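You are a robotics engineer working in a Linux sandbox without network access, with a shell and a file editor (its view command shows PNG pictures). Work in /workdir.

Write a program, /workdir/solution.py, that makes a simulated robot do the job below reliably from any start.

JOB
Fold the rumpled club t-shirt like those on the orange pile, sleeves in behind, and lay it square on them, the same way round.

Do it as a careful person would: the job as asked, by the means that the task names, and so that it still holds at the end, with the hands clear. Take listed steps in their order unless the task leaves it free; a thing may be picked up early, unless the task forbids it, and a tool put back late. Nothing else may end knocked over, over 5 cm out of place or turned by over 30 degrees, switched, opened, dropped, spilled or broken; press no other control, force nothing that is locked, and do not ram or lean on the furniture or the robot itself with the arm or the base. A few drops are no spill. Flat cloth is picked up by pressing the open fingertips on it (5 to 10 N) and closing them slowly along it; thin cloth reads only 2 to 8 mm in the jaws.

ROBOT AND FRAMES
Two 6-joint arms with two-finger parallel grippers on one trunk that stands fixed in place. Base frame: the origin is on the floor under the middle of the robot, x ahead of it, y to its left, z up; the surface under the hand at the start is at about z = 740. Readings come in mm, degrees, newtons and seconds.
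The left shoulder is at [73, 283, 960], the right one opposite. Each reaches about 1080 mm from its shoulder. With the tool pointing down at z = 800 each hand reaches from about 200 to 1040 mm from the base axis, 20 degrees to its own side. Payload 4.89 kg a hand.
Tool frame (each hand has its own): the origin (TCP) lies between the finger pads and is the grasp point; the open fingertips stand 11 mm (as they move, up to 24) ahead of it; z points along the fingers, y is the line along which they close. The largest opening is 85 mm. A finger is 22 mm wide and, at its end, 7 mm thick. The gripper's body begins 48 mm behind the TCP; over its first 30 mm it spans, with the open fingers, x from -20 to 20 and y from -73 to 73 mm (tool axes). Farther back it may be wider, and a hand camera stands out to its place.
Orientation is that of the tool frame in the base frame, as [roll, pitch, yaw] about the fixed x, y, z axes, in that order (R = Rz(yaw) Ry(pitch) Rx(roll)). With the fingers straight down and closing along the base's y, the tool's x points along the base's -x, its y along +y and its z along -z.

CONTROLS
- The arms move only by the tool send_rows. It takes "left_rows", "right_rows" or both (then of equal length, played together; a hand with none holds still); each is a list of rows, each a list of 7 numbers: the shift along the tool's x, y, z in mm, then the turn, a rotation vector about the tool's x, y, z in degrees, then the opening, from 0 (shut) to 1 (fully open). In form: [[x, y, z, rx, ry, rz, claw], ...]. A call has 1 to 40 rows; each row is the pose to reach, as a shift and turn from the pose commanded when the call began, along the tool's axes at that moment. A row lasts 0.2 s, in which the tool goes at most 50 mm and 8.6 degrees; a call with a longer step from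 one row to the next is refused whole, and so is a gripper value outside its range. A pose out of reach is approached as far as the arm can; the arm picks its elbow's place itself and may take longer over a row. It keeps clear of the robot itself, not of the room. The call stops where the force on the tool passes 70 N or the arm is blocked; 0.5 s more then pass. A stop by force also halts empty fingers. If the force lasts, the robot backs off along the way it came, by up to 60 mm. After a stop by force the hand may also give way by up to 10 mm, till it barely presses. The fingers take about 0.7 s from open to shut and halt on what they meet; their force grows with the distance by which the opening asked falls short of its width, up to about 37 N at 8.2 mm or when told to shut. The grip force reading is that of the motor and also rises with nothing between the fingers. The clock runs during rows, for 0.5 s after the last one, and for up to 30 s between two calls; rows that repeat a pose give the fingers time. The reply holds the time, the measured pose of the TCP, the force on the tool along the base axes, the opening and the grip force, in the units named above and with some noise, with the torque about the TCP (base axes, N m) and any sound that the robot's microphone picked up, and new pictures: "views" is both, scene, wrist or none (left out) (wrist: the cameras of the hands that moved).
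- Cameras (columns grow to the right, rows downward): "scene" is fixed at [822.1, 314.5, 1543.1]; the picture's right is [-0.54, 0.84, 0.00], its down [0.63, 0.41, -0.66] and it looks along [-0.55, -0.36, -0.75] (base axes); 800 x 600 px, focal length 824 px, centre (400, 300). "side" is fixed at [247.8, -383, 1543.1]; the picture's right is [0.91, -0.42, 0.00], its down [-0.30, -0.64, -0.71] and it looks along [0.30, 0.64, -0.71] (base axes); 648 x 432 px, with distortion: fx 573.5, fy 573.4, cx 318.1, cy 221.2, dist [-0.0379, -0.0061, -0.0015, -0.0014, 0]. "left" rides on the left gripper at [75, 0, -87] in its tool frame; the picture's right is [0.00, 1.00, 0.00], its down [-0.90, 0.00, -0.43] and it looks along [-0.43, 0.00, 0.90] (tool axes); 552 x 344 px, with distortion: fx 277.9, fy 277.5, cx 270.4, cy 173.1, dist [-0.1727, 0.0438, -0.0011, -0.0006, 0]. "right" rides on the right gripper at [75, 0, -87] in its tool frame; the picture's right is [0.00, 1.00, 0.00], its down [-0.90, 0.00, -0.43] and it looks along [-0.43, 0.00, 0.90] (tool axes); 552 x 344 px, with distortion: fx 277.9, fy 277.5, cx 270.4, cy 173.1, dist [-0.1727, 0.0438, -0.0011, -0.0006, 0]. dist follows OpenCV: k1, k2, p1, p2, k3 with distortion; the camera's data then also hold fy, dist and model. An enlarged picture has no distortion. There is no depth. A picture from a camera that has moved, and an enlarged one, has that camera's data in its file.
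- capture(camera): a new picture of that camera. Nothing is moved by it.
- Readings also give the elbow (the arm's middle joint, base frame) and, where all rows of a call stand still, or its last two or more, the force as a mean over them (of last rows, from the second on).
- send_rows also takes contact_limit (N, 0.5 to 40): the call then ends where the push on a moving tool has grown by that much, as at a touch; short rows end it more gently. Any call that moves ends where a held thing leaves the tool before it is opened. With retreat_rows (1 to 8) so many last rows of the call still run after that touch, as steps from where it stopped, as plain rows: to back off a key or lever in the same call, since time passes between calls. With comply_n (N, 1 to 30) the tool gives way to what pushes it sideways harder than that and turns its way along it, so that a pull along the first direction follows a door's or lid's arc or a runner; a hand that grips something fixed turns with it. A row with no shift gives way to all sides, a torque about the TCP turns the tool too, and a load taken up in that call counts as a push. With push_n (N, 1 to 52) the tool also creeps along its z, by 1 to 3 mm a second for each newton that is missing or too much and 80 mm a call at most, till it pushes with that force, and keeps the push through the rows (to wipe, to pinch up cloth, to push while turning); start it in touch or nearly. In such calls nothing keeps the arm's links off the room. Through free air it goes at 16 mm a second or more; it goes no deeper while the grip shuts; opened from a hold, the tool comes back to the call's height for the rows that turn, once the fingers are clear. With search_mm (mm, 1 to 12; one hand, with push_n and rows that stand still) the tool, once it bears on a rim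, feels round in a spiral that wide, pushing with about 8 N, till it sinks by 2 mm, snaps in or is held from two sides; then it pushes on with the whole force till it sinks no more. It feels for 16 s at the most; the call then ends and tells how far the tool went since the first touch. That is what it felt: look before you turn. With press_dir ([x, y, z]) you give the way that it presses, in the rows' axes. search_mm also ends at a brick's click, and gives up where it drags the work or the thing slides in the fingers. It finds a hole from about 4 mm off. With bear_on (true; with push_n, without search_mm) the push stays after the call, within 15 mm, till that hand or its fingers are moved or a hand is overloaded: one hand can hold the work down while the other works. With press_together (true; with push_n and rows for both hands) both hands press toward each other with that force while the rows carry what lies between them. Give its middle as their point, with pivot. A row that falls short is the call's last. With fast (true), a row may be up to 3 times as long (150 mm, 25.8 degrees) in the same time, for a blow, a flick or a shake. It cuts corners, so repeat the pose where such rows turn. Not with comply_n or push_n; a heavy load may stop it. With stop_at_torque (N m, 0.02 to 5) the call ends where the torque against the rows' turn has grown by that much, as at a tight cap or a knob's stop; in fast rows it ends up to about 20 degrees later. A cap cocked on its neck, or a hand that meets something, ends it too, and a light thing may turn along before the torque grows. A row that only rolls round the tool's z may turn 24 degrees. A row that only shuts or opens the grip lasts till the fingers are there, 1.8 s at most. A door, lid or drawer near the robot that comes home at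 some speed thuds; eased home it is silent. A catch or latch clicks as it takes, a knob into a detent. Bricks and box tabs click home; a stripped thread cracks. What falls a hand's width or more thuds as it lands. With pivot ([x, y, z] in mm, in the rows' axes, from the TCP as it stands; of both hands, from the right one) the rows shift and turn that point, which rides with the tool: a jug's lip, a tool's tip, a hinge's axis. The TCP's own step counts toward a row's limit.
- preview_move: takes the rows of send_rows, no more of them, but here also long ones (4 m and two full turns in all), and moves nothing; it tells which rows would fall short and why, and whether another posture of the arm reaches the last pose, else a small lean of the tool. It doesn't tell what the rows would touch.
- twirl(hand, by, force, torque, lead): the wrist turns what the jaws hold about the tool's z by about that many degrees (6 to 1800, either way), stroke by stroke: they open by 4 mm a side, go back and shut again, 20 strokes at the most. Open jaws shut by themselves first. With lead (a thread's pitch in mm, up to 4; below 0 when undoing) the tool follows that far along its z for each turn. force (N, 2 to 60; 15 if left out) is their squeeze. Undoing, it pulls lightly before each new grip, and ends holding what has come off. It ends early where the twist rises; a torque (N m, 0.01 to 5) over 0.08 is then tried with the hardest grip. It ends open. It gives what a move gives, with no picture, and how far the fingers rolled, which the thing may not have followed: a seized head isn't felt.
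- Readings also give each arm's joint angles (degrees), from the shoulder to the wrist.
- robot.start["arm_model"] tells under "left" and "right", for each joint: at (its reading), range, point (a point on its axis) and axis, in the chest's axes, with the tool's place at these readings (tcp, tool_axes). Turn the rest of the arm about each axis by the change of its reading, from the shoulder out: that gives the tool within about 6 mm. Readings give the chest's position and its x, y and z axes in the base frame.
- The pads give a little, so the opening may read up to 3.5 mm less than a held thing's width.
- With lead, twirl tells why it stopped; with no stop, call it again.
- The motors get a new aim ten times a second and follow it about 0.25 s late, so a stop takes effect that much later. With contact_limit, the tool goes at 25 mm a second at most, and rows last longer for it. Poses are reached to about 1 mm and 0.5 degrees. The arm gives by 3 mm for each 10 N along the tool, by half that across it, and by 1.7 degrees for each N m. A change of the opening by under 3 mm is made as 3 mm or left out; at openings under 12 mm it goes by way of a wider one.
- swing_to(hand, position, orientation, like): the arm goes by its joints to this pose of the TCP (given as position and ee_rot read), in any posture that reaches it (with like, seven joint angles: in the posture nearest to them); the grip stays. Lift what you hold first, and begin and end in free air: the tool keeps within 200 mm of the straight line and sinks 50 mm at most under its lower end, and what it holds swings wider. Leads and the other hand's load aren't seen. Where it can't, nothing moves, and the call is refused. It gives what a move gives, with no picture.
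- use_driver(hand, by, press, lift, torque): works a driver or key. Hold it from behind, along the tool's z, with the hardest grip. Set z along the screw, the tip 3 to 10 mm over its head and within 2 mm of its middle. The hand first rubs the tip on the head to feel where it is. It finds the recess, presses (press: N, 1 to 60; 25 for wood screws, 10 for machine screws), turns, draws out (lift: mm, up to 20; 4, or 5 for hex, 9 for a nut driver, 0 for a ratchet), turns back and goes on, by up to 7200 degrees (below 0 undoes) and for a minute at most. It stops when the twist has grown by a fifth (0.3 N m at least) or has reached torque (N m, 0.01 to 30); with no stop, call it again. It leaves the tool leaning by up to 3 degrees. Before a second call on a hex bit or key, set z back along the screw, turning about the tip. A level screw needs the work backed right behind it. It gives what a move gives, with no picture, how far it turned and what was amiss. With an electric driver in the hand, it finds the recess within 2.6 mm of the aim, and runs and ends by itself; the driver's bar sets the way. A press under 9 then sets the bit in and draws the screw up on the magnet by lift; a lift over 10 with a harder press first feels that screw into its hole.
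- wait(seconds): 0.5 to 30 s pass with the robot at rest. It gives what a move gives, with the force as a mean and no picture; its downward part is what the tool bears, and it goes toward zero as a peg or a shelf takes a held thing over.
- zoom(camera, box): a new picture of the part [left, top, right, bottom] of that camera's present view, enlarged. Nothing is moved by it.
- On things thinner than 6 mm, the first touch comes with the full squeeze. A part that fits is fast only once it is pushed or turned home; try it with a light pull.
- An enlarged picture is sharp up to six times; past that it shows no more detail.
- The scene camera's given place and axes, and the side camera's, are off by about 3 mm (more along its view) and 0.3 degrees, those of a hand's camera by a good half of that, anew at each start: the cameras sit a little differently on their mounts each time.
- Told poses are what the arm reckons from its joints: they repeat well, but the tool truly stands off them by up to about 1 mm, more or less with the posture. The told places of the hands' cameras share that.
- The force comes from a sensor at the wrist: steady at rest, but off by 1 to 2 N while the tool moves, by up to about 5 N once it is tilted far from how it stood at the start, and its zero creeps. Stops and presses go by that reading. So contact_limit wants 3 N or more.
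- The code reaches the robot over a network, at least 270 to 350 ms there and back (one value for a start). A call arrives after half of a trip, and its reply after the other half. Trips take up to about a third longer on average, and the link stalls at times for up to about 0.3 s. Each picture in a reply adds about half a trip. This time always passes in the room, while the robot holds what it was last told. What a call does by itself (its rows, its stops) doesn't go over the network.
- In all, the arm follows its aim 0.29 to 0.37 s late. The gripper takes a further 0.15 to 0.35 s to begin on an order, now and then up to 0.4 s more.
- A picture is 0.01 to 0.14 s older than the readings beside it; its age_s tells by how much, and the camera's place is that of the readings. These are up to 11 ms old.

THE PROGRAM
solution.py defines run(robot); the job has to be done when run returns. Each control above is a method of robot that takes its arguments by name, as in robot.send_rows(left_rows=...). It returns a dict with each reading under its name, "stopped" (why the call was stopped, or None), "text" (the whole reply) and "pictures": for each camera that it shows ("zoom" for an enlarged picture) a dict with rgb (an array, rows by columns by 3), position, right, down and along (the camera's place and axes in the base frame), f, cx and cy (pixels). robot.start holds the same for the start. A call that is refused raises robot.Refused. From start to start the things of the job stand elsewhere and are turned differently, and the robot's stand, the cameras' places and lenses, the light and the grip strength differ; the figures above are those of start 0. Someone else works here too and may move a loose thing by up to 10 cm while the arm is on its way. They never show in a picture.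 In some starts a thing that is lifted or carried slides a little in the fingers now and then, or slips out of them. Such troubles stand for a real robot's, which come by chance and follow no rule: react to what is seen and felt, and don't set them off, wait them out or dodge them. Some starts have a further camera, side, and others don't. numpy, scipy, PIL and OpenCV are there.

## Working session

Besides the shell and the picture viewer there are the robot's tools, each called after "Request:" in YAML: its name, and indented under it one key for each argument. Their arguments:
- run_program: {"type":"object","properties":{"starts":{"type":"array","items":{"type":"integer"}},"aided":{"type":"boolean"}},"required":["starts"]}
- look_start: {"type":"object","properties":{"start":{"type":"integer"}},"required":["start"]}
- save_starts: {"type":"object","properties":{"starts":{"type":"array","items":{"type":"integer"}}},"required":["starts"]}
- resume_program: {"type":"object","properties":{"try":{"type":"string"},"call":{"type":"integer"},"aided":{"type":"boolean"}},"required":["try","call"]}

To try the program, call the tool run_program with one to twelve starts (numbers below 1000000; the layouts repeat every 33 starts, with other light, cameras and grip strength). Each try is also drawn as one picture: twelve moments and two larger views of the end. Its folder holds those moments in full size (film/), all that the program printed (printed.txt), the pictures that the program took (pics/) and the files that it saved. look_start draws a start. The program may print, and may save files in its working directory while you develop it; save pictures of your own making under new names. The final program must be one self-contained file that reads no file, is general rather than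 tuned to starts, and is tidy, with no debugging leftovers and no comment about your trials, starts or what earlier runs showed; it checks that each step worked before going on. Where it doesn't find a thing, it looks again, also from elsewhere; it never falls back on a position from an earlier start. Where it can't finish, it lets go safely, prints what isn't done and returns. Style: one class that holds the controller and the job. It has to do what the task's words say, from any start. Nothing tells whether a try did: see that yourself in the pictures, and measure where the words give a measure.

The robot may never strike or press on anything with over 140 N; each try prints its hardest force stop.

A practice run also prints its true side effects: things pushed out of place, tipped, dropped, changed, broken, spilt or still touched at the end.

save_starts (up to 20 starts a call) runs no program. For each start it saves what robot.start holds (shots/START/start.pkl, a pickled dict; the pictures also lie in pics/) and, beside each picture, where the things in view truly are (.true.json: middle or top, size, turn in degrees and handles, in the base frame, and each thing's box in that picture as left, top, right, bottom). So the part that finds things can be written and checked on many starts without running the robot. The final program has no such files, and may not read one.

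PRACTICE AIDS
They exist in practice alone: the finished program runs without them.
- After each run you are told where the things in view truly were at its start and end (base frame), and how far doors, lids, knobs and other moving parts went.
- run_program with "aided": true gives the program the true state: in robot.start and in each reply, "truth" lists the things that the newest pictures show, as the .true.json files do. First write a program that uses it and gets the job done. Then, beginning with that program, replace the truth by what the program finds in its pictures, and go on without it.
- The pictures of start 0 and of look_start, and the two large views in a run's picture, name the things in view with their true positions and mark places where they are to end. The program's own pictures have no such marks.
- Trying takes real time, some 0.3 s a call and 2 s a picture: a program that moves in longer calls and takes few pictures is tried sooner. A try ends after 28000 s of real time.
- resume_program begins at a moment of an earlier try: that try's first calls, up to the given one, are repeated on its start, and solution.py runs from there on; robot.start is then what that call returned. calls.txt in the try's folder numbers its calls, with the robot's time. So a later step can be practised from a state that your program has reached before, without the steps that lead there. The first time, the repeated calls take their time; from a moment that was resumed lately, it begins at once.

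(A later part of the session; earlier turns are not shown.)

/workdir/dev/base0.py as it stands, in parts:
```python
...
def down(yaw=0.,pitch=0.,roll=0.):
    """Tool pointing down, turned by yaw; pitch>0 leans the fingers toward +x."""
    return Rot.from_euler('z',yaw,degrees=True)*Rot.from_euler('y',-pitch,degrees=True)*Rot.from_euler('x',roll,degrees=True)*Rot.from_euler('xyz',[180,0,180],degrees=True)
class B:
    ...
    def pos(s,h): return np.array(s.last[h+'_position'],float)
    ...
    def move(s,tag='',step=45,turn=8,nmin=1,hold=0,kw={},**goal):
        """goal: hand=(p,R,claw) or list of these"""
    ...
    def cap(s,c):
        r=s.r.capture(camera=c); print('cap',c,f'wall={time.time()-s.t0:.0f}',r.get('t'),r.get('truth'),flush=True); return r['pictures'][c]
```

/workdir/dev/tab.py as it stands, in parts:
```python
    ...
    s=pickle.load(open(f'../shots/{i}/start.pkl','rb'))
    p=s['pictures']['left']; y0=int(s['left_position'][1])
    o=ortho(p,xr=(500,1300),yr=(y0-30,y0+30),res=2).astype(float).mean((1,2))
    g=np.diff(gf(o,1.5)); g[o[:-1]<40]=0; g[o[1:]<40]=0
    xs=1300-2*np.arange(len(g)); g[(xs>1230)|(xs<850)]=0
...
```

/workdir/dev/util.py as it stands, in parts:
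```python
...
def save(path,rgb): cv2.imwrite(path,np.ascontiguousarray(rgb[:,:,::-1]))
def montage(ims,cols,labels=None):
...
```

```bash
cd /workdir/dev; sed -i "s|p=s\['pictures'\]\['left'\]; |p=s['pictures']['left']; p['rgb']=p['rgb'].copy(); p['rgb'][334:]=0; |; s|g\[o\[:-1\]<40\]=0; g\[o\[1:\]<40\]=0|g[np.convolve(o<30,np.ones(21),'same')[:-1]>0]=0|" tab.py; python3 tab.py
```

```text
0 near 210 far 930 left 656 pile [430.0, -277.0] -68.0 pile left -121 free 777 pile rel 220.0 -233.0 heap rel 290.0 39.0
1 near 204 far 924 left 650 pile [477.0, -376.0] -89.0 pile left -256 free 906 pile rel 273.0 -326.0 heap rel 330.0 118.0
2 near 212 far 932 left 804 pile [682.0, -155.0] -85.0 pile left -27 free 831 pile rel 470.0 -259.0 heap rel 453.0 62.0
3 near 204 far 924 left 548 pile [437.0, -427.0] -98.0 pile left -293 free 841 pile rel 233.0 -275.0 heap rel 282.0 70.0
4 near 306 far 1026 left 650 pile [527.0, -395.0] -82.0 pile left -261 free 911 pile rel 221.0 -345.0 heap rel 339.0 108.0
5 near 208 far 928 left 600 pile [442.0, -366.0] -94.0 pile left -240 free 840 pile rel 234.0 -266.0 heap rel 263.0 58.0
6 near 208 far 928 left 648 pile [550.0, -370.0] -80.0 pile left -232 free 880 pile rel 342.0 -318.0 heap rel 302.0 159.0
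7 near 208 far 928 left 648 pile [457.0, -344.0] -68.0 pile left -188 free 836 pile rel 249.0 -292.0 heap rel 310.0 42.0
8 near 256 far 976 left 598 pile [530.0, -318.0] -100.0 pile left -180 free 778 pile rel 274.0 -216.0 heap rel 351.0 47.0
9 near 204 far 924 left 748 pile [559.0, -252.0] -58.0 pile left -86 free 834 pile rel 355.0 -300.0 heap rel 319.0 121.0
10 near 204 far 924 left 848 pile [566.0, -214.0] -93.0 pile left -90 free 938 pile rel 362.0 -362.0 heap rel 426.0 130.0
11 near 256 far 976 left 602 pile [450.0, -385.0] -97.0 pile left -253 free 855 pile rel 194.0 -287.0 heap rel 296.0 46.0
12 near 206 far 926 left 652 pile [541.0, -295.0] -88.0 pile left -173 free 825 pile rel 335.0 -247.0 heap rel 223.0 115.0
13 near 202 far 922 left 648 pile [437.0, -286.0] -100.0 pile left -148 free 796 pile rel 235.0 -234.0 heap rel 293.0 69.0
14 near 184 far 904 left 748 pile [671.0, -288.0] -95.0 pile left -160 free 908 pile rel 487.0 -336.0 heap rel 430.0 144.0
15 near 196 far 916 left 896 pile [696.0, -17.0] -66.0 pile left 141 free 755 pile rel 500.0 -213.0 heap rel 575.0 117.0
16 near 208 far 928 left 650 pile [361.0, -287.0] -90.0 pile left -169 free 819 pile rel 153.0 -237.0 heap rel 334.0 42.0
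17 near 312 far 1032 left 756 pile [504.0, -303.0] -103.0 pile left -160 free 916 pile rel 192.0 -359.0 heap rel 308.0 58.0
18 near 352 far 1072 left 996 pile [704.0, 29.0] -66.0 pile left 187 free 809 pile rel 352.0 -267.0 heap rel 288.0 44.0
19 near 254 far 974 left 596 pile [445.0, -349.0] -107.0 pile left -200 free 796 pile rel 191.0 -245.0 heap rel 354.0 139.0
```

```bash
cd /workdir; cat >> dev/base0.py <<'EOF'
    def truth(s,r=None):
        r=r or s.last
        for t in r.get('truth') or []:
            if t['name']=='orange t-shirt':
                print('   TRUTH',t.get('own_corners'),'neck',t.get('neck'),'open',t.get('lies_open'),'top',t.get('top_z'),{k:v for k,v in t.items() if k not in('own_corners','neck','lies_open','top_z','name','corners','box')},flush=True); return t
def tip(w):
    s=-0.092+w/2/57.15
    return 11+57.15*(np.sqrt(1-s*s)-0.759)
EOF
sed -i "s|print('cap',c,f'wall={time.time()-s.t0:.0f}',r.get('t'),r.get('truth'),flush=True)|print('cap',c,f'wall={time.time()-s.t0:.0f}',flush=True); s.truth(r)|" dev/base0.py
cat > dev/e2.py <<'EOF'
def run(robot):
    b=B(robot)
    key=round(robot.start['left_position'][0])
    var,yc={529:('slow',260),542:('shake',220),590:('fling',200),607:('edge',120)}[key]
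    print(var)
    t=b.truth(); oc=np.array(t['own_corners'])[:,:2]
    ref=np.array([[428,30],[484,-31],[472,-87],[463,93.]])
    z=lambda a:a[...,0]+1j*a[...,1]
    q=np.sum((z(oc)-z(oc).mean())*np.conj(z(ref)-z(ref).mean())); q/=abs(q)
    tr=lambda x,y:(lambda c:[c.real,c.imag])((x+1j*y-z(ref).mean())*q+z(oc).mean())
    ang=np.degrees(np.angle(q))
    L,R=tr(447,88),tr(478,-88)
    RL,RR=down(-90+ang+15,10),down(90+ang+5,10)
    w=60
    b.move('above',left=(L+[860],RL,w/85),right=(R+[860],RR,w/85),turn=8.4)
    b.move('down',left=(L+[741+tip(w)],RL,w/85),right=(R+[741+tip(w)],RR,w/85),step=35,kw=dict(views='wrist'))
    b.move('close',left=(L+[740+tip(0)],RL,0),right=(R+[740+tip(0)],RR,0),nmin=4,hold=2)
    RL,RR=down(-90),down(90)
    H=1280
    b.move('lift',left=[([L[0],L[1]+20,900],RL,0),([480,yc+170,H],RL,0)],right=[([R[0],R[1]+20,900],RR,0),([480,yc-170,H],RR,0)],kw=dict(views='both')); b.truth()
    b.move('spread',left=([480,yc+215,H],RL,0),right=([480,yc-215,H],RR,0),kw=dict(views='scene')); b.truth()
    b.move('taut',left=([480,yc+350,H],RL,0),right=([480,yc-350,H],RR,0),step=10,kw=dict(views='both',contact_limit=4)); b.truth()
    yl,yr=b.pos('left')[1]-4,b.pos('right')[1]+4
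    def both(tag,pts,**k):
        b.move(tag,left=[([x,yl,zz],RL,0) for x,zz in pts],right=[([x,yr,zz],RR,0) for x,zz in pts],**k); b.truth()
    if var=='slow':
        both('lay',[(700,1230),(640,1100)],kw=dict(views='scene'))
        both('lay',[(300,790),(270,775)],step=35,kw=dict(views='scene'))
    if var=='shake':
        both('shake',[(480,H-120),(480,H-120),(480,H),(480,H),(480,H-120),(480,H-120),(480,H),(480,H)],step=140,kw=dict(views='scene',fast=True))
        both('lay',[(700,1230),(640,1100),(300,790),(270,775)],step=45,kw=dict(views='scene'))
    if var=='fling':
        both('fling',[(330,1250),(330,1250),(330,1250),(470,1240),(610,1200),(700,1130),(660,1030),(580,930),(480,850),(400,800),(330,785),(270,775)],step=148,kw=dict(views='scene',fast=True))
    if var=='edge':
        both('lay',[(260,1240),(260,1120)],kw=dict(views='scene'))
        both('lay',[(700,790),(780,775)],step=45,kw=dict(views='scene'))
    b.move('open',left=(None,None,0.7),right=(None,None,0.7))
    x=b.pos('left')[0]
    b.move('up',left=[([x,yl,880],RL,1),([520,yc+40,1300],down(0,-25),1)],right=[([x,yr,880],RR,1),([420,-350,1100],down(0),1)],kw=dict(views='both')); b.truth()
EOF
cat dev/base0.py dev/e2.py > solution.py
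```

```text
(no output)
```

Request:
run_program:
  starts: [0,7,1,3]
  aided: true

```text
start 0: the program ran to its end; ended at 33 s after 10 calls; force stops 0; side effects: none; picture: runs/003_start0/film.png
truly, at the start (base frame, mm): orange t-shirt middle [500.0, -5.0, 770.0], its own corners (two of the hem, then the upper outer ends) [[428.0, 30.0, 742.0], [484.0, -31.0, 745.0], [472.0, -87.0, 741.0], [463.0, 93.0, 741.0]], the middle of its top edge [592.0, -48.0, 749.0], 17% lying open; folded orange t-shirt middle [430.0, -277.0, 771.0], turned -68.0 degrees; folded orange t-shirt middle [438.0, -266.0, 750.0], turned -71.0 degrees
truly, at the end (base frame, mm): orange t-shirt middle [338.0, 249.0, 751.0], its own corners (two of the hem, then the upper outer ends) [[463.0, 447.0, 742.0], [484.0, 116.0, 741.0], [278.0, 13.0, 744.0], [280.0, 485.0, 741.0]], the middle of its top edge [371.0, 235.0, 746.0], 48% lying open; folded orange t-shirt middle [430.0, -277.0, 771.0], turned -68.0 degrees; folded orange t-shirt middle [438.0, -266.0, 750.0], turned -71.0 degrees
2.1] F[-0.2, 1.8, 6.0] w60.1 g1.7 r: [479.5, -87.2, 763.0] F[0.6, 0.2, 7.8] w60.8 g2.1
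[close] t=9.1 wall=64 stop=None l: [448.8, 87.6, 767.1] F[3.9, 0.3, 11.5] w4.4 g36.7 r: [480.4, -88.2, 768.6] F[4.6, 1.4, 16.3] w8.1 g8.9
[lift] t=13.1 wall=127 stop=None l: [484.7, 431.3, 1273.9] F[-0.2, -0.7, -0.7] w4.4 g37.1 r: [484.4, 92.6, 1272.2] F[-0.1, 0.3, -0.4] w7.3 g5.7
   TRUTH [[431.0, 159.0, 1146.0], [464.0, 148.0, 1215.0], [480.0, 91.0, 1243.0], [465.0, 450.0, 1244.0]] neck [473.0, 230.0, 1101.0] open 0.17 top 1299.0 {'centre': [491.0, 226.0, 1215.0]}
[spread] t=15.7 wall=158 stop=None l: [479.4, 474.8, 1280.1] F[-0.5, -1.4, -0.9] w4.4 g37.3 r: [481.0, 44.9, 1280.0] F[0.1, 1.4, -0.3] w4.4 g37.2
   TRUTH [[455.0, 267.0, 1079.0], [464.0, 153.0, 1172.0], [478.0, 44.0, 1251.0], [460.0, 494.0, 1249.0]] neck [469.0, 266.0, 1106.0] open 0.17 top 1292.0 {'centre': [483.0, 248.0, 1214.0]}
[taut] t=18.0 wall=186 stop=stopped in row 3 (right hand): the force on the tool changed by as much as was asked; the commanded pose now lies on the row's line, as far along as the tool got l: [479.7, 491.8, 1279.7] F[-0.2, -4.1, -0.4] w4.4 g36.9 r: [480.4, 29.9, 1280.0] F[0.2, 4.3, 0.5] w4.4 g37.0
   TRUTH [[458.0, 425.0, 1006.0], [475.0, 161.0, 1012.0], [477.0, 29.0, 1251.0], [465.0, 511.0, 1247.0]] neck [476.0, 263.0, 1128.0] open 0.15 top 1292.0 {'centre': [470.0, 270.0, 1186.0]}
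[lay] t=20.5 wall=217 stop=None l: [663.8, 487.9, 1238.3] F[0.1, -3.6, -0.5] w4.4 g36.7 r: [647.5, 30.7, 1240.8] F[0.1, 3.6, 0.2] w4.4 g36.8
   TRUTH [[657.0, 444.0, 948.0], [648.0, 119.0, 931.0], [645.0, 30.0, 1212.0], [651.0, 508.0, 1205.0]] neck [657.0, 262.0, 1084.0] open 0.11 top 1251.0 {'centre': [656.0, 271.0, 1133.0]}
[lay] t=25.3 wall=275 stop=None l: [313.0, 489.4, 804.8] F[-0.1, -3.9, -0.6] w4.4 g37.4 r: [301.0, 30.7, 790.7] F[0.6, 4.0, 1.1] w4.4 g37.2
   TRUTH [[477.0, 447.0, 743.0], [479.0, 123.0, 741.0], [298.0, 30.0, 762.0], [299.0, 509.0, 769.0]] neck [370.0, 256.0, 746.0] open 0.46 top 817.0 {'centre': [340.0, 271.0, 757.0]}
[open] t=28.0 wall=303 stop=None l: [313.0, 489.8, 804.8] F[-0.2, 0.0, -0.1] w60.1 g0.1 r: [300.4, 29.9, 790.1] F[0.1, -0.1, 0.3] w60.1 g0.1
[up] t=32.2 wall=313 stop=None l: [519.3, 299.7, 1301.1] F[-1.4, -0.4, -1.5] w84.8 g0.1 r: [418.2, -347.4, 1103.2] F[-0.2, 0.3, -0.2] w85.3 g0.2
   TRUTH [[463.0, 447.0, 742.0], [484.0, 116.0, 741.0], [278.0, 13.0, 744.0], [280.0, 485.0, 741.0]] neck [371.0, 235.0, 746.0] open 0.48 top 777.0 {'centre': [338.0, 249.0, 751.0]}

start 7: the program ran to its end; ended at 38 s after 10 calls; force stops 0; side effects: none; picture: runs/003_start7/film.png
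truly, at the start (base frame, mm): orange t-shirt middle [518.0, -10.0, 770.0], its own corners (two of the hem, then the upper outer ends) [[446.0, 25.0, 742.0], [502.0, -36.0, 745.0], [490.0, -91.0, 741.0], [482.0, 88.0, 741.0]], the middle of its top edge [610.0, -54.0, 749.0], 18% lying open; folded orange t-shirt middle [457.0, -344.0, 771.0], turned -68.0 degrees; folded orange t-shirt middle [465.0, -334.0, 750.0], turned -70.0 degrees
truly, at the end (base frame, mm): orange t-shirt middle [401.0, -92.0, 760.0], its own corners (two of the hem, then the upper outer ends) [[351.0, -120.0, 741.0], [314.0, -80.0, 753.0], [268.0, -123.0, 741.0], [650.0, -59.0, 748.0]], the middle of its top edge [451.0, -149.0, 769.0], 26% lying open; folded orange t-shirt middle [457.0, -344.0, 771.0], turned -68.0 degrees; folded orange t-shirt middle [465.0, -334.0, 750.0], turned -70.0 degrees
 wall=15 stop=None l: [465.3, 83.0, 762.4] F[-0.4, -0.2, 6.0] w59.5 g0.9 r: [498.3, -92.4, 762.5] F[0.1, 0.2, 8.6] w61.2 g2.2
[close] t=9.0 wall=66 stop=None l: [468.0, 82.8, 767.5] F[2.0, 1.1, 9.3] w6.6 g7.3 r: [497.7, -92.0, 768.2] F[5.0, -0.3, 17.0] w6.6 g23.0
[lift] t=13.1 wall=132 stop=None l: [479.9, 390.4, 1274.9] F[-0.2, -0.4, -0.5] w6.3 g4.7 r: [483.1, 51.5, 1273.3] F[0.4, -0.2, -1.4] w6.3 g21.3
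   TRUTH [[443.0, 114.0, 1146.0], [465.0, 106.0, 1230.0], [481.0, 50.0, 1246.0], [461.0, 408.0, 1245.0]] neck [480.0, 183.0, 1107.0] open 0.17 top 1302.0 {'centre': [491.0, 184.0, 1222.0]}
[spread] t=15.2 wall=162 stop=stopped in row 2 (left hand): the held thing left the tool; the commanded pose is now the measured one l: [480.3, 435.4, 1280.6] F[0.6, -0.2, 0.0] w0.0 g16.1 r: [479.9, 4.7, 1279.4] F[-0.2, -0.2, -1.3] w5.9 g21.2
   TRUTH [[408.0, -18.0, 1171.0], [462.0, 31.0, 1223.0], [478.0, 3.0, 1252.0], [467.0, -177.0, 945.0]] neck [525.0, -61.0, 1123.0] open 0.13 top 1308.0 {'centre': [487.0, -19.0, 1154.0]}
[taut] t=21.8 wall=236 stop=None l: [480.3, 569.6, 1280.3] F[0.1, -0.3, -0.3] w0.0 g24.8 r: [480.4, -130.0, 1279.8] F[0.1, -0.1, -0.8] w5.9 g21.3
   TRUTH [[426.0, -150.0, 1159.0], [463.0, -100.0, 1223.0], [478.0, -132.0, 1252.0], [435.0, -68.0, 860.0]] neck [534.0, -124.0, 1083.0] open 0.09 top 1307.0 {'centre': [486.0, -98.0, 1137.0]}
[shake] t=25.0 wall=277 stop=None l: [479.2, 566.1, 1280.0] F[0.1, -0.1, 0.3] w0.0 g24.1 r: [479.3, -126.1, 1281.0] F[-0.5, 0.1, -0.6] w5.9 g20.7
   TRUTH [[433.0, -149.0, 1158.0], [463.0, -97.0, 1224.0], [478.0, -128.0, 1253.0], [430.0, -57.0, 862.0]] neck [534.0, -115.0, 1083.0] open 0.09 top 1309.0 {'centre': [485.0, -93.0, 1137.0]}
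[lay] t=30.5 wall=342 stop=None l: [286.0, 565.3, 783.5] F[0.4, 0.2, 0.2] w0.0 g24.2 r: [270.0, -125.8, 775.5] F[0.3, -0.5, 1.8] w5.9 g20.8
   TRUTH [[342.0, -123.0, 741.0], [303.0, -85.0, 750.0], [268.0, -128.0, 747.0], [650.0, -59.0, 749.0]] neck [434.0, -162.0, 772.0] open 0.26 top 807.0 {'centre': [393.0, -93.0, 761.0]}
[open] t=32.6 wall=362 stop=None l: [286.3, 565.5, 783.6] F[0.3, 0.3, 0.1] w59.5 g0.0 r: [270.0, -125.7, 774.8] F[-0.3, -0.9, 0.1] w59.8 g0.2
[up] t=36.9 wall=388 stop=None l: [518.7, 258.9, 1300.3] F[0.5, -0.4, 0.2] w85.0 g0.0 r: [421.7, -350.1, 1099.4] F[-0.2, 0.6, 0.2] w85.0 g0.1
   TRUTH [[351.0, -120.0, 741.0], [314.0, -80.0, 753.0], [268.0, -123.0, 741.0], [650.0, -59.0, 748.0]] neck [451.0, -149.0, 769.0] open 0.26 top 805.0 {'centre': [401.0, -92.0, 760.0]}

start 1: the program ran to its end; ended at 31 s after 9 calls; force stops 0; side effects: none; picture: runs/003_start1/film.png
truly, at the start (base frame, mm): orange t-shirt middle [534.0, 68.0, 770.0], its own corners (two of the hem, then the upper outer ends) [[454.0, 78.0, 742.0], [526.0, 38.0, 745.0], [533.0, -19.0, 741.0], [467.0, 149.0, 741.0]], the middle of its top edge [635.0, 57.0, 749.0], 18% lying open; folded orange t-shirt middle [477.0, -376.0, 771.0], turned -89.0 degrees; folded orange t-shirt middle [486.0, -372.0, 750.0], turned -91.0 degrees
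truly, at the end (base frame, mm): orange t-shirt middle [534.0, 433.0, 759.0], its own corners (two of the hem, then the upper outer ends) [[598.0, 507.0, 742.0], [561.0, 394.0, 742.0], [616.0, 415.0, 741.0], [317.0, 450.0, 741.0]], the middle of its top edge [558.0, 489.0, 742.0], 30% lying open; folded orange t-shirt middle [477.0, -376.0, 771.0], turned -89.0 degrees; folded orange t-shirt middle [486.0, -372.0, 750.0], turned -91.0 degrees
fling
   TRUTH [[454.0, 78.0, 742.0], [526.0, 38.0, 745.0], [533.0, -19.0, 741.0], [467.0, 149.0, 741.0]] neck [635.0, 57.0, 749.0] open 0.18 top 828.0 {'centre': [534.0, 68.0, 770.0]}
[above] t=3.6 wall=4 stop=None l: [453.5, 139.2, 860.5] F[0.3, -0.2, 0.6] w60.5 g0.1 r: [538.2, -18.2, 860.0] F[0.7, -1.1, 0.4] w60.5 g0.0
[down] t=6.0 wall=23 stop=None l: [453.3, 138.8, 761.8] F[0.1, 0.1, 7.2] w61.2 g2.0 r: [540.9, -17.2, 763.5] F[0.3, -0.6, 8.9] w58.5 g2.1
[close] t=10.3 wall=82 stop=None l: [455.9, 140.0, 767.3] F[3.5, 0.6, 13.5] w4.7 g28.4 r: [540.7, -16.9, 769.0] F[3.9, 0.2, 16.9] w8.2 g8.9
[lift] t=14.3 wall=146 stop=None l: [484.6, 369.2, 1274.5] F[-0.3, -0.4, -0.4] w4.7 g29.1 r: [483.2, 29.7, 1273.0] F[0.3, 0.2, 0.0] w6.6 g6.8
   TRUTH [[433.0, 96.0, 1147.0], [461.0, 85.0, 1221.0], [481.0, 26.0, 1243.0], [465.0, 385.0, 1244.0]] neck [485.0, 167.0, 1100.0] open 0.17 top 1300.0 {'centre': [492.0, 164.0, 1216.0]}
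[spread] t=16.2 wall=173 stop=None l: [481.1, 414.7, 1280.0] F[0.2, -1.5, 0.0] w4.7 g28.3 r: [481.0, -14.6, 1279.8] F[0.1, 0.7, 0.0] w5.5 g3.1
   TRUTH [[459.0, 236.0, 1082.0], [458.0, 111.0, 1178.0], [479.0, -17.0, 1250.0], [460.0, 432.0, 1249.0]] neck [472.0, 206.0, 1105.0] open 0.18 top 1291.0 {'centre': [485.0, 193.0, 1212.0]}
[taut] t=18.3 wall=204 stop=stopped in row 3 (right hand): the held thing left the tool; the commanded pose is now the measured one l: [480.3, 443.2, 1279.7] F[-0.2, -0.2, -0.2] w4.7 g28.8 r: [479.9, -43.7, 1279.6] F[-0.1, 0.0, 0.6] w0.0 g19.0
   TRUTH [[440.0, 628.0, 1064.0], [441.0, 633.0, 867.0], [486.0, 726.0, 931.0], [456.0, 452.0, 1266.0]] neck [459.0, 610.0, 1104.0] open 0.16 top 1291.0 {'centre': [478.0, 546.0, 1075.0]}
[fling] t=23.3 wall=270 stop=None l: [328.6, 439.2, 785.3] F[0.1, 0.1, 0.5] w4.7 g28.3 r: [270.7, -39.1, 775.2] F[-0.3, -0.7, 0.5] w0.0 g19.7
   TRUTH [[598.0, 507.0, 742.0], [561.0, 394.0, 742.0], [616.0, 415.0, 741.0], [317.0, 449.0, 744.0]] neck [558.0, 489.0, 742.0] open 0.29 top 799.0 {'centre': [534.0, 434.0, 760.0]}
[open] t=26.3 wall=296 stop=None l: [328.6, 439.2, 784.8] F[0.0, -0.1, 0.2] w59.7 g0.0 r: [269.9, -39.4, 774.9] F[0.0, -0.8, 0.4] w59.3 g0.1
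[up] t=30.3 wall=314 stop=None l: [517.1, 240.2, 1300.9] F[-1.8, 2.3, 0.8] w84.6 g0.0 r: [420.4, -350.1, 1099.9] F[-0.5, -0.4, 0.5] w85.0 g0.1
   TRUTH [[598.0, 507.0, 742.0], [561.0, 394.0, 742.0], [616.0, 415.0, 741.0], [317.0, 450.0, 741.0]] neck [558.0, 489.0, 742.0] open 0.3 top 799.0 {'centre': [534.0, 433.0, 759.0]}

start 3: the program ran to its end; ended at 31 s after 10 calls; force stops 0; side effects: none; picture: runs/003_start3/film.png
truly, at the start (base frame, mm): orange t-shirt middle [486.0, -82.0, 770.0], its own corners (two of the hem, then the upper outer ends) [[408.0, -63.0, 742.0], [476.0, -111.0, 745.0], [477.0, -167.0, 741.0], [428.0, 6.0, 741.0]], the middle of its top edge [586.0, -103.0, 749.0], 17% lying open; folded orange t-shirt middle [437.0, -427.0, 771.0], turned -98.0 degrees; folded orange t-shirt middle [447.0, -431.0, 750.0], turned -101.0 degrees
truly, at the end (base frame, mm): orange t-shirt middle [755.0, 100.0, 753.0], its own corners (two of the hem, then the upper outer ends) [[641.0, 194.0, 744.0], [706.0, 21.0, 753.0], [753.0, -116.0, 748.0], [770.0, 341.0, 743.0]], the middle of its top edge [648.0, 104.0, 742.0], 35% lying open; folded orange t-shirt middle [437.0, -427.0, 771.0], turned -98.0 degrees; folded orange t-shirt middle [447.0, -431.0, 750.0], turned -101.0 degrees
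.3, 4.6] w60.8 g1.0 r: [484.5, -166.2, 763.1] F[1.3, 1.1, 9.0] w60.4 g2.0
[close] t=8.5 wall=56 stop=None l: [414.7, -2.5, 766.9] F[2.6, 0.3, 9.7] w4.8 g25.7 r: [484.3, -167.0, 768.6] F[5.3, 1.9, 17.4] w6.8 g22.0
[lift] t=12.5 wall=126 stop=None l: [483.5, 292.0, 1274.6] F[-0.2, -1.0, -0.1] w4.8 g25.7 r: [487.8, -47.9, 1272.1] F[-0.2, 0.6, -0.9] w6.4 g21.0
   TRUTH [[441.0, 15.0, 1147.0], [467.0, 6.0, 1229.0], [486.0, -51.0, 1244.0], [479.0, 295.0, 1245.0]] neck [481.0, 86.0, 1103.0] open 0.17 top 1299.0 {'centre': [495.0, 84.0, 1219.0]}
[spread] t=14.4 wall=159 stop=None l: [479.6, 334.7, 1280.0] F[-0.2, -1.6, -0.1] w4.8 g25.9 r: [480.0, -95.2, 1279.9] F[0.3, 2.2, -0.2] w5.6 g18.5
   TRUTH [[435.0, 224.0, 1124.0], [443.0, 17.0, 1181.0], [479.0, -99.0, 1252.0], [475.0, 337.0, 1250.0]] neck [467.0, 122.0, 1110.0] open 0.21 top 1290.0 {'centre': [481.0, 116.0, 1216.0]}
[taut] t=16.5 wall=190 stop=stopped in row 3 (left hand): the force on the tool changed by as much as was asked; the commanded pose now lies on the row's line, as far along as the tool got l: [480.1, 348.3, 1279.6] F[-0.6, -4.8, -0.5] w4.8 g25.9 r: [480.2, -108.7, 1279.5] F[0.1, 4.0, -0.2] w5.6 g18.1
   TRUTH [[459.0, 206.0, 1111.0], [463.0, 31.0, 1181.0], [479.0, -112.0, 1252.0], [476.0, 351.0, 1249.0]] neck [471.0, 121.0, 1127.0] open 0.18 top 1289.0 {'centre': [483.0, 117.0, 1227.0]}
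[lay] t=19.6 wall=234 stop=None l: [260.2, 345.8, 1120.3] F[-0.3, -3.7, -0.5] w4.8 g25.7 r: [260.2, -106.5, 1120.7] F[-0.1, 3.5, -0.1] w5.6 g18.9
   TRUTH [[237.0, 206.0, 952.0], [239.0, 31.0, 1021.0], [259.0, -110.0, 1093.0], [256.0, 349.0, 1090.0]] neck [251.0, 121.0, 965.0] open 0.18 top 1130.0 {'centre': [263.0, 116.0, 1066.0]}
[lay] t=23.8 wall=299 stop=None l: [779.8, 343.5, 775.2] F[-1.3, -3.6, 0.3] w4.8 g26.4 r: [778.8, -106.0, 775.4] F[-1.3, 3.6, 1.6] w5.6 g18.2
   TRUTH [[635.0, 207.0, 746.0], [706.0, 32.0, 755.0], [777.0, -109.0, 748.0], [776.0, 347.0, 746.0]] neck [652.0, 119.0, 742.0] open 0.32 top 786.0 {'centre': [753.0, 115.0, 754.0]}
[open] t=25.9 wall=323 stop=None l: [780.3, 344.6, 776.1] F[-0.2, -0.2, 0.1] w59.2 g0.1 r: [779.5, -107.1, 774.7] F[-0.1, 0.2, 0.4] w59.6 g0.2
[up] t=29.9 wall=342 stop=None l: [519.3, 160.5, 1299.8] F[-0.6, -0.3, 0.4] w85.2 g0.1 r: [419.0, -349.0, 1098.9] F[0.8, 0.1, -0.3] w85.2 g0.0
   TRUTH [[641.0, 194.0, 744.0], [706.0, 21.0, 753.0], [753.0, -116.0, 748.0], [770.0, 341.0, 743.0]] neck [648.0, 104.0, 742.0] open 0.35 top 786.0 {'centre': [755.0, 100.0, 753.0]}
```

```bash
cd /workdir; ls runs; for d in runs/00[3-9]*; do echo $d; cut -c1-220 $d/printed.txt; done
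```

```text
002_start0
003_start0
003_start1
003_start3
003_start7
runs/003_start0
slow
   TRUTH [[428.0, 30.0, 742.0], [484.0, -31.0, 745.0], [472.0, -87.0, 741.0], [463.0, 93.0, 741.0]] neck [592.0, -48.0, 749.0] open 0.17 top 828.0 {'centre': [500.0, -5.0, 770.0]}
[above] t=4.0 wall=5 stop=None l: [447.0, 87.8, 860.2] F[-0.3, 0.0, 0.2] w59.3 g0.1 r: [477.9, -87.7, 859.9] F[-0.2, 0.3, 0.4] w60.1 g0.0
[down] t=5.7 wall=15 stop=None l: [447.5, 88.6, 762.1] F[-0.2, 1.8, 6.0] w60.1 g1.7 r: [479.5, -87.2, 763.0] F[0.6, 0.2, 7.8] w60.8 g2.1
[close] t=9.1 wall=64 stop=None l: [448.8, 87.6, 767.1] F[3.9, 0.3, 11.5] w4.4 g36.7 r: [480.4, -88.2, 768.6] F[4.6, 1.4, 16.3] w8.1 g8.9
[lift] t=13.1 wall=127 stop=None l: [484.7, 431.3, 1273.9] F[-0.2, -0.7, -0.7] w4.4 g37.1 r: [484.4, 92.6, 1272.2] F[-0.1, 0.3, -0.4] w7.3 g5.7
   TRUTH [[431.0, 159.0, 1146.0], [464.0, 148.0, 1215.0], [480.0, 91.0, 1243.0], [465.0, 450.0, 1244.0]] neck [473.0, 230.0, 1101.0] open 0.17 top 1299.0 {'centre': [491.0, 226.0, 1215.0]}
[spread] t=15.7 wall=158 stop=None l: [479.4, 474.8, 1280.1] F[-0.5, -1.4, -0.9] w4.4 g37.3 r: [481.0, 44.9, 1280.0] F[0.1, 1.4, -0.3] w4.4 g37.2
   TRUTH [[455.0, 267.0, 1079.0], [464.0, 153.0, 1172.0], [478.0, 44.0, 1251.0], [460.0, 494.0, 1249.0]] neck [469.0, 266.0, 1106.0] open 0.17 top 1292.0 {'centre': [483.0, 248.0, 1214.0]}
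[taut] t=18.0 wall=186 stop=stopped in row 3 (right hand): the force on the tool changed by as much as was asked; the commanded pose now lies on the row's line, as far along as the tool got l: [479.7, 491.8, 1279.7] F[-0
   TRUTH [[458.0, 425.0, 1006.0], [475.0, 161.0, 1012.0], [477.0, 29.0, 1251.0], [465.0, 511.0, 1247.0]] neck [476.0, 263.0, 1128.0] open 0.15 top 1292.0 {'centre': [470.0, 270.0, 1186.0]}
[lay] t=20.5 wall=217 stop=None l: [663.8, 487.9, 1238.3] F[0.1, -3.6, -0.5] w4.4 g36.7 r: [647.5, 30.7, 1240.8] F[0.1, 3.6, 0.2] w4.4 g36.8
   TRUTH [[657.0, 444.0, 948.0], [648.0, 119.0, 931.0], [645.0, 30.0, 1212.0], [651.0, 508.0, 1205.0]] neck [657.0, 262.0, 1084.0] open 0.11 top 1251.0 {'centre': [656.0, 271.0, 1133.0]}
[lay] t=25.3 wall=275 stop=None l: [313.0, 489.4, 804.8] F[-0.1, -3.9, -0.6] w4.4 g37.4 r: [301.0, 30.7, 790.7] F[0.6, 4.0, 1.1] w4.4 g37.2
   TRUTH [[477.0, 447.0, 743.0], [479.0, 123.0, 741.0], [298.0, 30.0, 762.0], [299.0, 509.0, 769.0]] neck [370.0, 256.0, 746.0] open 0.46 top 817.0 {'centre': [340.0, 271.0, 757.0]}
[open] t=28.0 wall=303 stop=None l: [313.0, 489.8, 804.8] F[-0.2, 0.0, -0.1] w60.1 g0.1 r: [300.4, 29.9, 790.1] F[0.1, -0.1, 0.3] w60.1 g0.1
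[up] t=32.2 wall=313 stop=None l: [519.3, 299.7, 1301.1] F[-1.4, -0.4, -1.5] w84.8 g0.1 r: [418.2, -347.4, 1103.2] F[-0.2, 0.3, -0.2] w85.3 g0.2
   TRUTH [[463.0, 447.0, 742.0], [484.0, 116.0, 741.0], [278.0, 13.0, 744.0], [280.0, 485.0, 741.0]] neck [371.0, 235.0, 746.0] open 0.48 top 777.0 {'centre': [338.0, 249.0, 751.0]}
runs/003_start1
fling
   TRUTH [[454.0, 78.0, 742.0], [526.0, 38.0, 745.0], [533.0, -19.0, 741.0], [467.0, 149.0, 741.0]] neck [635.0, 57.0, 749.0] open 0.18 top 828.0 {'centre': [534.0, 68.0, 770.0]}
[above] t=3.6 wall=4 stop=None l: [453.5, 139.2, 860.5] F[0.3, -0.2, 0.6] w60.5 g0.1 r: [538.2, -18.2, 860.0] F[0.7, -1.1, 0.4] w60.5 g0.0
[down] t=6.0 wall=23 stop=None l: [453.3, 138.8, 761.8] F[0.1, 0.1, 7.2] w61.2 g2.0 r: [540.9, -17.2, 763.5] F[0.3, -0.6, 8.9] w58.5 g2.1
[close] t=10.3 wall=82 stop=None l: [455.9, 140.0, 767.3] F[3.5, 0.6, 13.5] w4.7 g28.4 r: [540.7, -16.9, 769.0] F[3.9, 0.2, 16.9] w8.2 g8.9
[lift] t=14.3 wall=146 stop=None l: [484.6, 369.2, 1274.5] F[-0.3, -0.4, -0.4] w4.7 g29.1 r: [483.2, 29.7, 1273.0] F[0.3, 0.2, 0.0] w6.6 g6.8
   TRUTH [[433.0, 96.0, 1147.0], [461.0, 85.0, 1221.0], [481.0, 26.0, 1243.0], [465.0, 385.0, 1244.0]] neck [485.0, 167.0, 1100.0] open 0.17 top 1300.0 {'centre': [492.0, 164.0, 1216.0]}
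[spread] t=16.2 wall=173 stop=None l: [481.1, 414.7, 1280.0] F[0.2, -1.5, 0.0] w4.7 g28.3 r: [481.0, -14.6, 1279.8] F[0.1, 0.7, 0.0] w5.5 g3.1
   TRUTH [[459.0, 236.0, 1082.0], [458.0, 111.0, 1178.0], [479.0, -17.0, 1250.0], [460.0, 432.0, 1249.0]] neck [472.0, 206.0, 1105.0] open 0.18 top 1291.0 {'centre': [485.0, 193.0, 1212.0]}
[taut] t=18.3 wall=204 stop=stopped in row 3 (right hand): the held thing left the tool; the commanded pose is now the measured one l: [480.3, 443.2, 1279.7] F[-0.2, -0.2, -0.2] w4.7 g28.8 r: [479.9, -43.7, 1279.6] F[-0.
   TRUTH [[440.0, 628.0, 1064.0], [441.0, 633.0, 867.0], [486.0, 726.0, 931.0], [456.0, 452.0, 1266.0]] neck [459.0, 610.0, 1104.0] open 0.16 top 1291.0 {'centre': [478.0, 546.0, 1075.0]}
[fling] t=23.3 wall=270 stop=None l: [328.6, 439.2, 785.3] F[0.1, 0.1, 0.5] w4.7 g28.3 r: [270.7, -39.1, 775.2] F[-0.3, -0.7, 0.5] w0.0 g19.7
   TRUTH [[598.0, 507.0, 742.0], [561.0, 394.0, 742.0], [616.0, 415.0, 741.0], [317.0, 449.0, 744.0]] neck [558.0, 489.0, 742.0] open 0.29 top 799.0 {'centre': [534.0, 434.0, 760.0]}
[open] t=26.3 wall=296 stop=None l: [328.6, 439.2, 784.8] F[0.0, -0.1, 0.2] w59.7 g0.0 r: [269.9, -39.4, 774.9] F[0.0, -0.8, 0.4] w59.3 g0.1
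[up] t=30.3 wall=314 stop=None l: [517.1, 240.2, 1300.9] F[-1.8, 2.3, 0.8] w84.6 g0.0 r: [420.4, -350.1, 1099.9] F[-0.5, -0.4, 0.5] w85.0 g0.1
   TRUTH [[598.0, 507.0, 742.0], [561.0, 394.0, 742.0], [616.0, 415.0, 741.0], [317.0, 450.0, 741.0]] neck [558.0, 489.0, 742.0] open 0.3 top 799.0 {'centre': [534.0, 433.0, 759.0]}
runs/003_start3
edge
   TRUTH [[408.0, -63.0, 742.0], [476.0, -111.0, 745.0], [477.0, -167.0, 741.0], [428.0, 6.0, 741.0]] neck [586.0, -103.0, 749.0] open 0.17 top 828.0 {'centre': [486.0, -82.0, 770.0]}
[above] t=4.2 wall=4 stop=None l: [413.2, -2.4, 859.9] F[0.1, -0.3, 0.1] w60.4 g0.0 r: [483.3, -167.3, 860.0] F[0.4, 0.3, 0.4] w59.2 g0.0
[down] t=5.8 wall=14 stop=None l: [414.7, -2.4, 761.6] F[-1.5, -0.3, 4.6] w60.8 g1.0 r: [484.5, -166.2, 763.1] F[1.3, 1.1, 9.0] w60.4 g2.0
[close] t=8.5 wall=56 stop=None l: [414.7, -2.5, 766.9] F[2.6, 0.3, 9.7] w4.8 g25.7 r: [484.3, -167.0, 768.6] F[5.3, 1.9, 17.4] w6.8 g22.0
[lift] t=12.5 wall=126 stop=None l: [483.5, 292.0, 1274.6] F[-0.2, -1.0, -0.1] w4.8 g25.7 r: [487.8, -47.9, 1272.1] F[-0.2, 0.6, -0.9] w6.4 g21.0
   TRUTH [[441.0, 15.0, 1147.0], [467.0, 6.0, 1229.0], [486.0, -51.0, 1244.0], [479.0, 295.0, 1245.0]] neck [481.0, 86.0, 1103.0] open 0.17 top 1299.0 {'centre': [495.0, 84.0, 1219.0]}
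[spread] t=14.4 wall=159 stop=None l: [479.6, 334.7, 1280.0] F[-0.2, -1.6, -0.1] w4.8 g25.9 r: [480.0, -95.2, 1279.9] F[0.3, 2.2, -0.2] w5.6 g18.5
   TRUTH [[435.0, 224.0, 1124.0], [443.0, 17.0, 1181.0], [479.0, -99.0, 1252.0], [475.0, 337.0, 1250.0]] neck [467.0, 122.0, 1110.0] open 0.21 top 1290.0 {'centre': [481.0, 116.0, 1216.0]}
[taut] t=16.5 wall=190 stop=stopped in row 3 (left hand): the force on the tool changed by as much as was asked; the commanded pose now lies on the row's line, as far along as the tool got l: [480.1, 348.3, 1279.6] F[-0.
   TRUTH [[459.0, 206.0, 1111.0], [463.0, 31.0, 1181.0], [479.0, -112.0, 1252.0], [476.0, 351.0, 1249.0]] neck [471.0, 121.0, 1127.0] open 0.18 top 1289.0 {'centre': [483.0, 117.0, 1227.0]}
[lay] t=19.6 wall=234 stop=None l: [260.2, 345.8, 1120.3] F[-0.3, -3.7, -0.5] w4.8 g25.7 r: [260.2, -106.5, 1120.7] F[-0.1, 3.5, -0.1] w5.6 g18.9
   TRUTH [[237.0, 206.0, 952.0], [239.0, 31.0, 1021.0], [259.0, -110.0, 1093.0], [256.0, 349.0, 1090.0]] neck [251.0, 121.0, 965.0] open 0.18 top 1130.0 {'centre': [263.0, 116.0, 1066.0]}
[lay] t=23.8 wall=299 stop=None l: [779.8, 343.5, 775.2] F[-1.3, -3.6, 0.3] w4.8 g26.4 r: [778.8, -106.0, 775.4] F[-1.3, 3.6, 1.6] w5.6 g18.2
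   TRUTH [[635.0, 207.0, 746.0], [706.0, 32.0, 755.0], [777.0, -109.0, 748.0], [776.0, 347.0, 746.0]] neck [652.0, 119.0, 742.0] open 0.32 top 786.0 {'centre': [753.0, 115.0, 754.0]}
[open] t=25.9 wall=323 stop=None l: [780.3, 344.6, 776.1] F[-0.2, -0.2, 0.1] w59.2 g0.1 r: [779.5, -107.1, 774.7] F[-0.1, 0.2, 0.4] w59.6 g0.2
[up] t=29.9 wall=342 stop=None l: [519.3, 160.5, 1299.8] F[-0.6, -0.3, 0.4] w85.2 g0.1 r: [419.0, -349.0, 1098.9] F[0.8, 0.1, -0.3] w85.2 g0.0
   TRUTH [[641.0, 194.0, 744.0], [706.0, 21.0, 753.0], [753.0, -116.0, 748.0], [770.0, 341.0, 743.0]] neck [648.0, 104.0, 742.0] open 0.35 top 786.0 {'centre': [755.0, 100.0, 753.0]}
runs/003_start7
shake
   TRUTH [[446.0, 25.0, 742.0], [502.0, -36.0, 745.0], [490.0, -91.0, 741.0], [482.0, 88.0, 741.0]] neck [610.0, -54.0, 749.0] open 0.18 top 828.0 {'centre': [518.0, -10.0, 770.0]}
[above] t=3.8 wall=5 stop=None l: [466.1, 83.1, 859.3] F[-0.4, 0.4, 0.1] w59.1 g0.0 r: [495.5, -92.7, 860.6] F[0.1, -0.6, -0.3] w60.5 g0.0
[down] t=5.4 wall=15 stop=None l: [465.3, 83.0, 762.4] F[-0.4, -0.2, 6.0] w59.5 g0.9 r: [498.3, -92.4, 762.5] F[0.1, 0.2, 8.6] w61.2 g2.2
[close] t=9.0 wall=66 stop=None l: [468.0, 82.8, 767.5] F[2.0, 1.1, 9.3] w6.6 g7.3 r: [497.7, -92.0, 768.2] F[5.0, -0.3, 17.0] w6.6 g23.0
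[lift] t=13.1 wall=132 stop=None l: [479.9, 390.4, 1274.9] F[-0.2, -0.4, -0.5] w6.3 g4.7 r: [483.1, 51.5, 1273.3] F[0.4, -0.2, -1.4] w6.3 g21.3
   TRUTH [[443.0, 114.0, 1146.0], [465.0, 106.0, 1230.0], [481.0, 50.0, 1246.0], [461.0, 408.0, 1245.0]] neck [480.0, 183.0, 1107.0] open 0.17 top 1302.0 {'centre': [491.0, 184.0, 1222.0]}
[spread] t=15.2 wall=162 stop=stopped in row 2 (left hand): the held thing left the tool; the commanded pose is now the measured one l: [480.3, 435.4, 1280.6] F[0.6, -0.2, 0.0] w0.0 g16.1 r: [479.9, 4.7, 1279.4] F[-0.2, 
   TRUTH [[408.0, -18.0, 1171.0], [462.0, 31.0, 1223.0], [478.0, 3.0, 1252.0], [467.0, -177.0, 945.0]] neck [525.0, -61.0, 1123.0] open 0.13 top 1308.0 {'centre': [487.0, -19.0, 1154.0]}
[taut] t=21.8 wall=236 stop=None l: [480.3, 569.6, 1280.3] F[0.1, -0.3, -0.3] w0.0 g24.8 r: [480.4, -130.0, 1279.8] F[0.1, -0.1, -0.8] w5.9 g21.3
   TRUTH [[426.0, -150.0, 1159.0], [463.0, -100.0, 1223.0], [478.0, -132.0, 1252.0], [435.0, -68.0, 860.0]] neck [534.0, -124.0, 1083.0] open 0.09 top 1307.0 {'centre': [486.0, -98.0, 1137.0]}
[shake] t=25.0 wall=277 stop=None l: [479.2, 566.1, 1280.0] F[0.1, -0.1, 0.3] w0.0 g24.1 r: [479.3, -126.1, 1281.0] F[-0.5, 0.1, -0.6] w5.9 g20.7
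   TRUTH [[433.0, -149.0, 1158.0], [463.0, -97.0, 1224.0], [478.0, -128.0, 1253.0], [430.0, -57.0, 862.0]] neck [534.0, -115.0, 1083.0] open 0.09 top 1309.0 {'centre': [485.0, -93.0, 1137.0]}
[lay] t=30.5 wall=342 stop=None l: [286.0, 565.3, 783.5] F[0.4, 0.2, 0.2] w0.0 g24.2 r: [270.0, -125.8, 775.5] F[0.3, -0.5, 1.8] w5.9 g20.8
   TRUTH [[342.0, -123.0, 741.0], [303.0, -85.0, 750.0], [268.0, -128.0, 747.0], [650.0, -59.0, 749.0]] neck [434.0, -162.0, 772.0] open 0.26 top 807.0 {'centre': [393.0, -93.0, 761.0]}
[open] t=32.6 wall=362 stop=None l: [286.3, 565.5, 783.6] F[0.3, 0.3, 0.1] w59.5 g0.0 r: [270.0, -125.7, 774.8] F[-0.3, -0.9, 0.1] w59.8 g0.2
[up] t=36.9 wall=388 stop=None l: [518.7, 258.9, 1300.3] F[0.5, -0.4, 0.2] w85.0 g0.0 r: [421.7, -350.1, 1099.4] F[-0.2, 0.6, 0.2] w85.0 g0.1
   TRUTH [[351.0, -120.0, 741.0], [314.0, -80.0, 753.0], [268.0, -123.0, 741.0], [650.0, -59.0, 748.0]] neck [451.0, -149.0, 769.0] open 0.26 top 805.0 {'centre': [401.0, -92.0, 760.0]}
```

```bash
cd /workdir/dev; cat > show.py <<'EOF'
import sys
from util import *
# show.py run cam cols width [filter...]
def show(runs,cam,cols,width,sel=None,out='../pics/a.png'):
    ims=[];lab=[]
    for run in runs:
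        for f in sorted(glob.glob(f'../runs/{run}/pics/*.png')):
            n=os.path.basename(f)[:-4]
            if not any(n.endswith(c) for c in cam.split(',')): continue
            if sel and not(sel[0]<=int(n[:3])<=sel[1]): continue
            im=cv2.imread(f)[:,:,::-1]; ims.append(cv2.resize(im,(width,int(im.shape[0]*width/im.shape[1])),interpolation=cv2.INTER_AREA)); lab.append(run.split('start')[1]+' '+n)
    save(out,montage(ims,cols,lab))
if __name__=='__main__':
    a=sys.argv; show(a[1].split(','),a[2],int(a[3]),int(a[4]),(int(a[5]),int(a[6])) if len(a)>5 else None)
EOF
python3 show.py 003_start0,003_start3 scene,left,right,side 5 330 3 100
```

```text
(no output)
```

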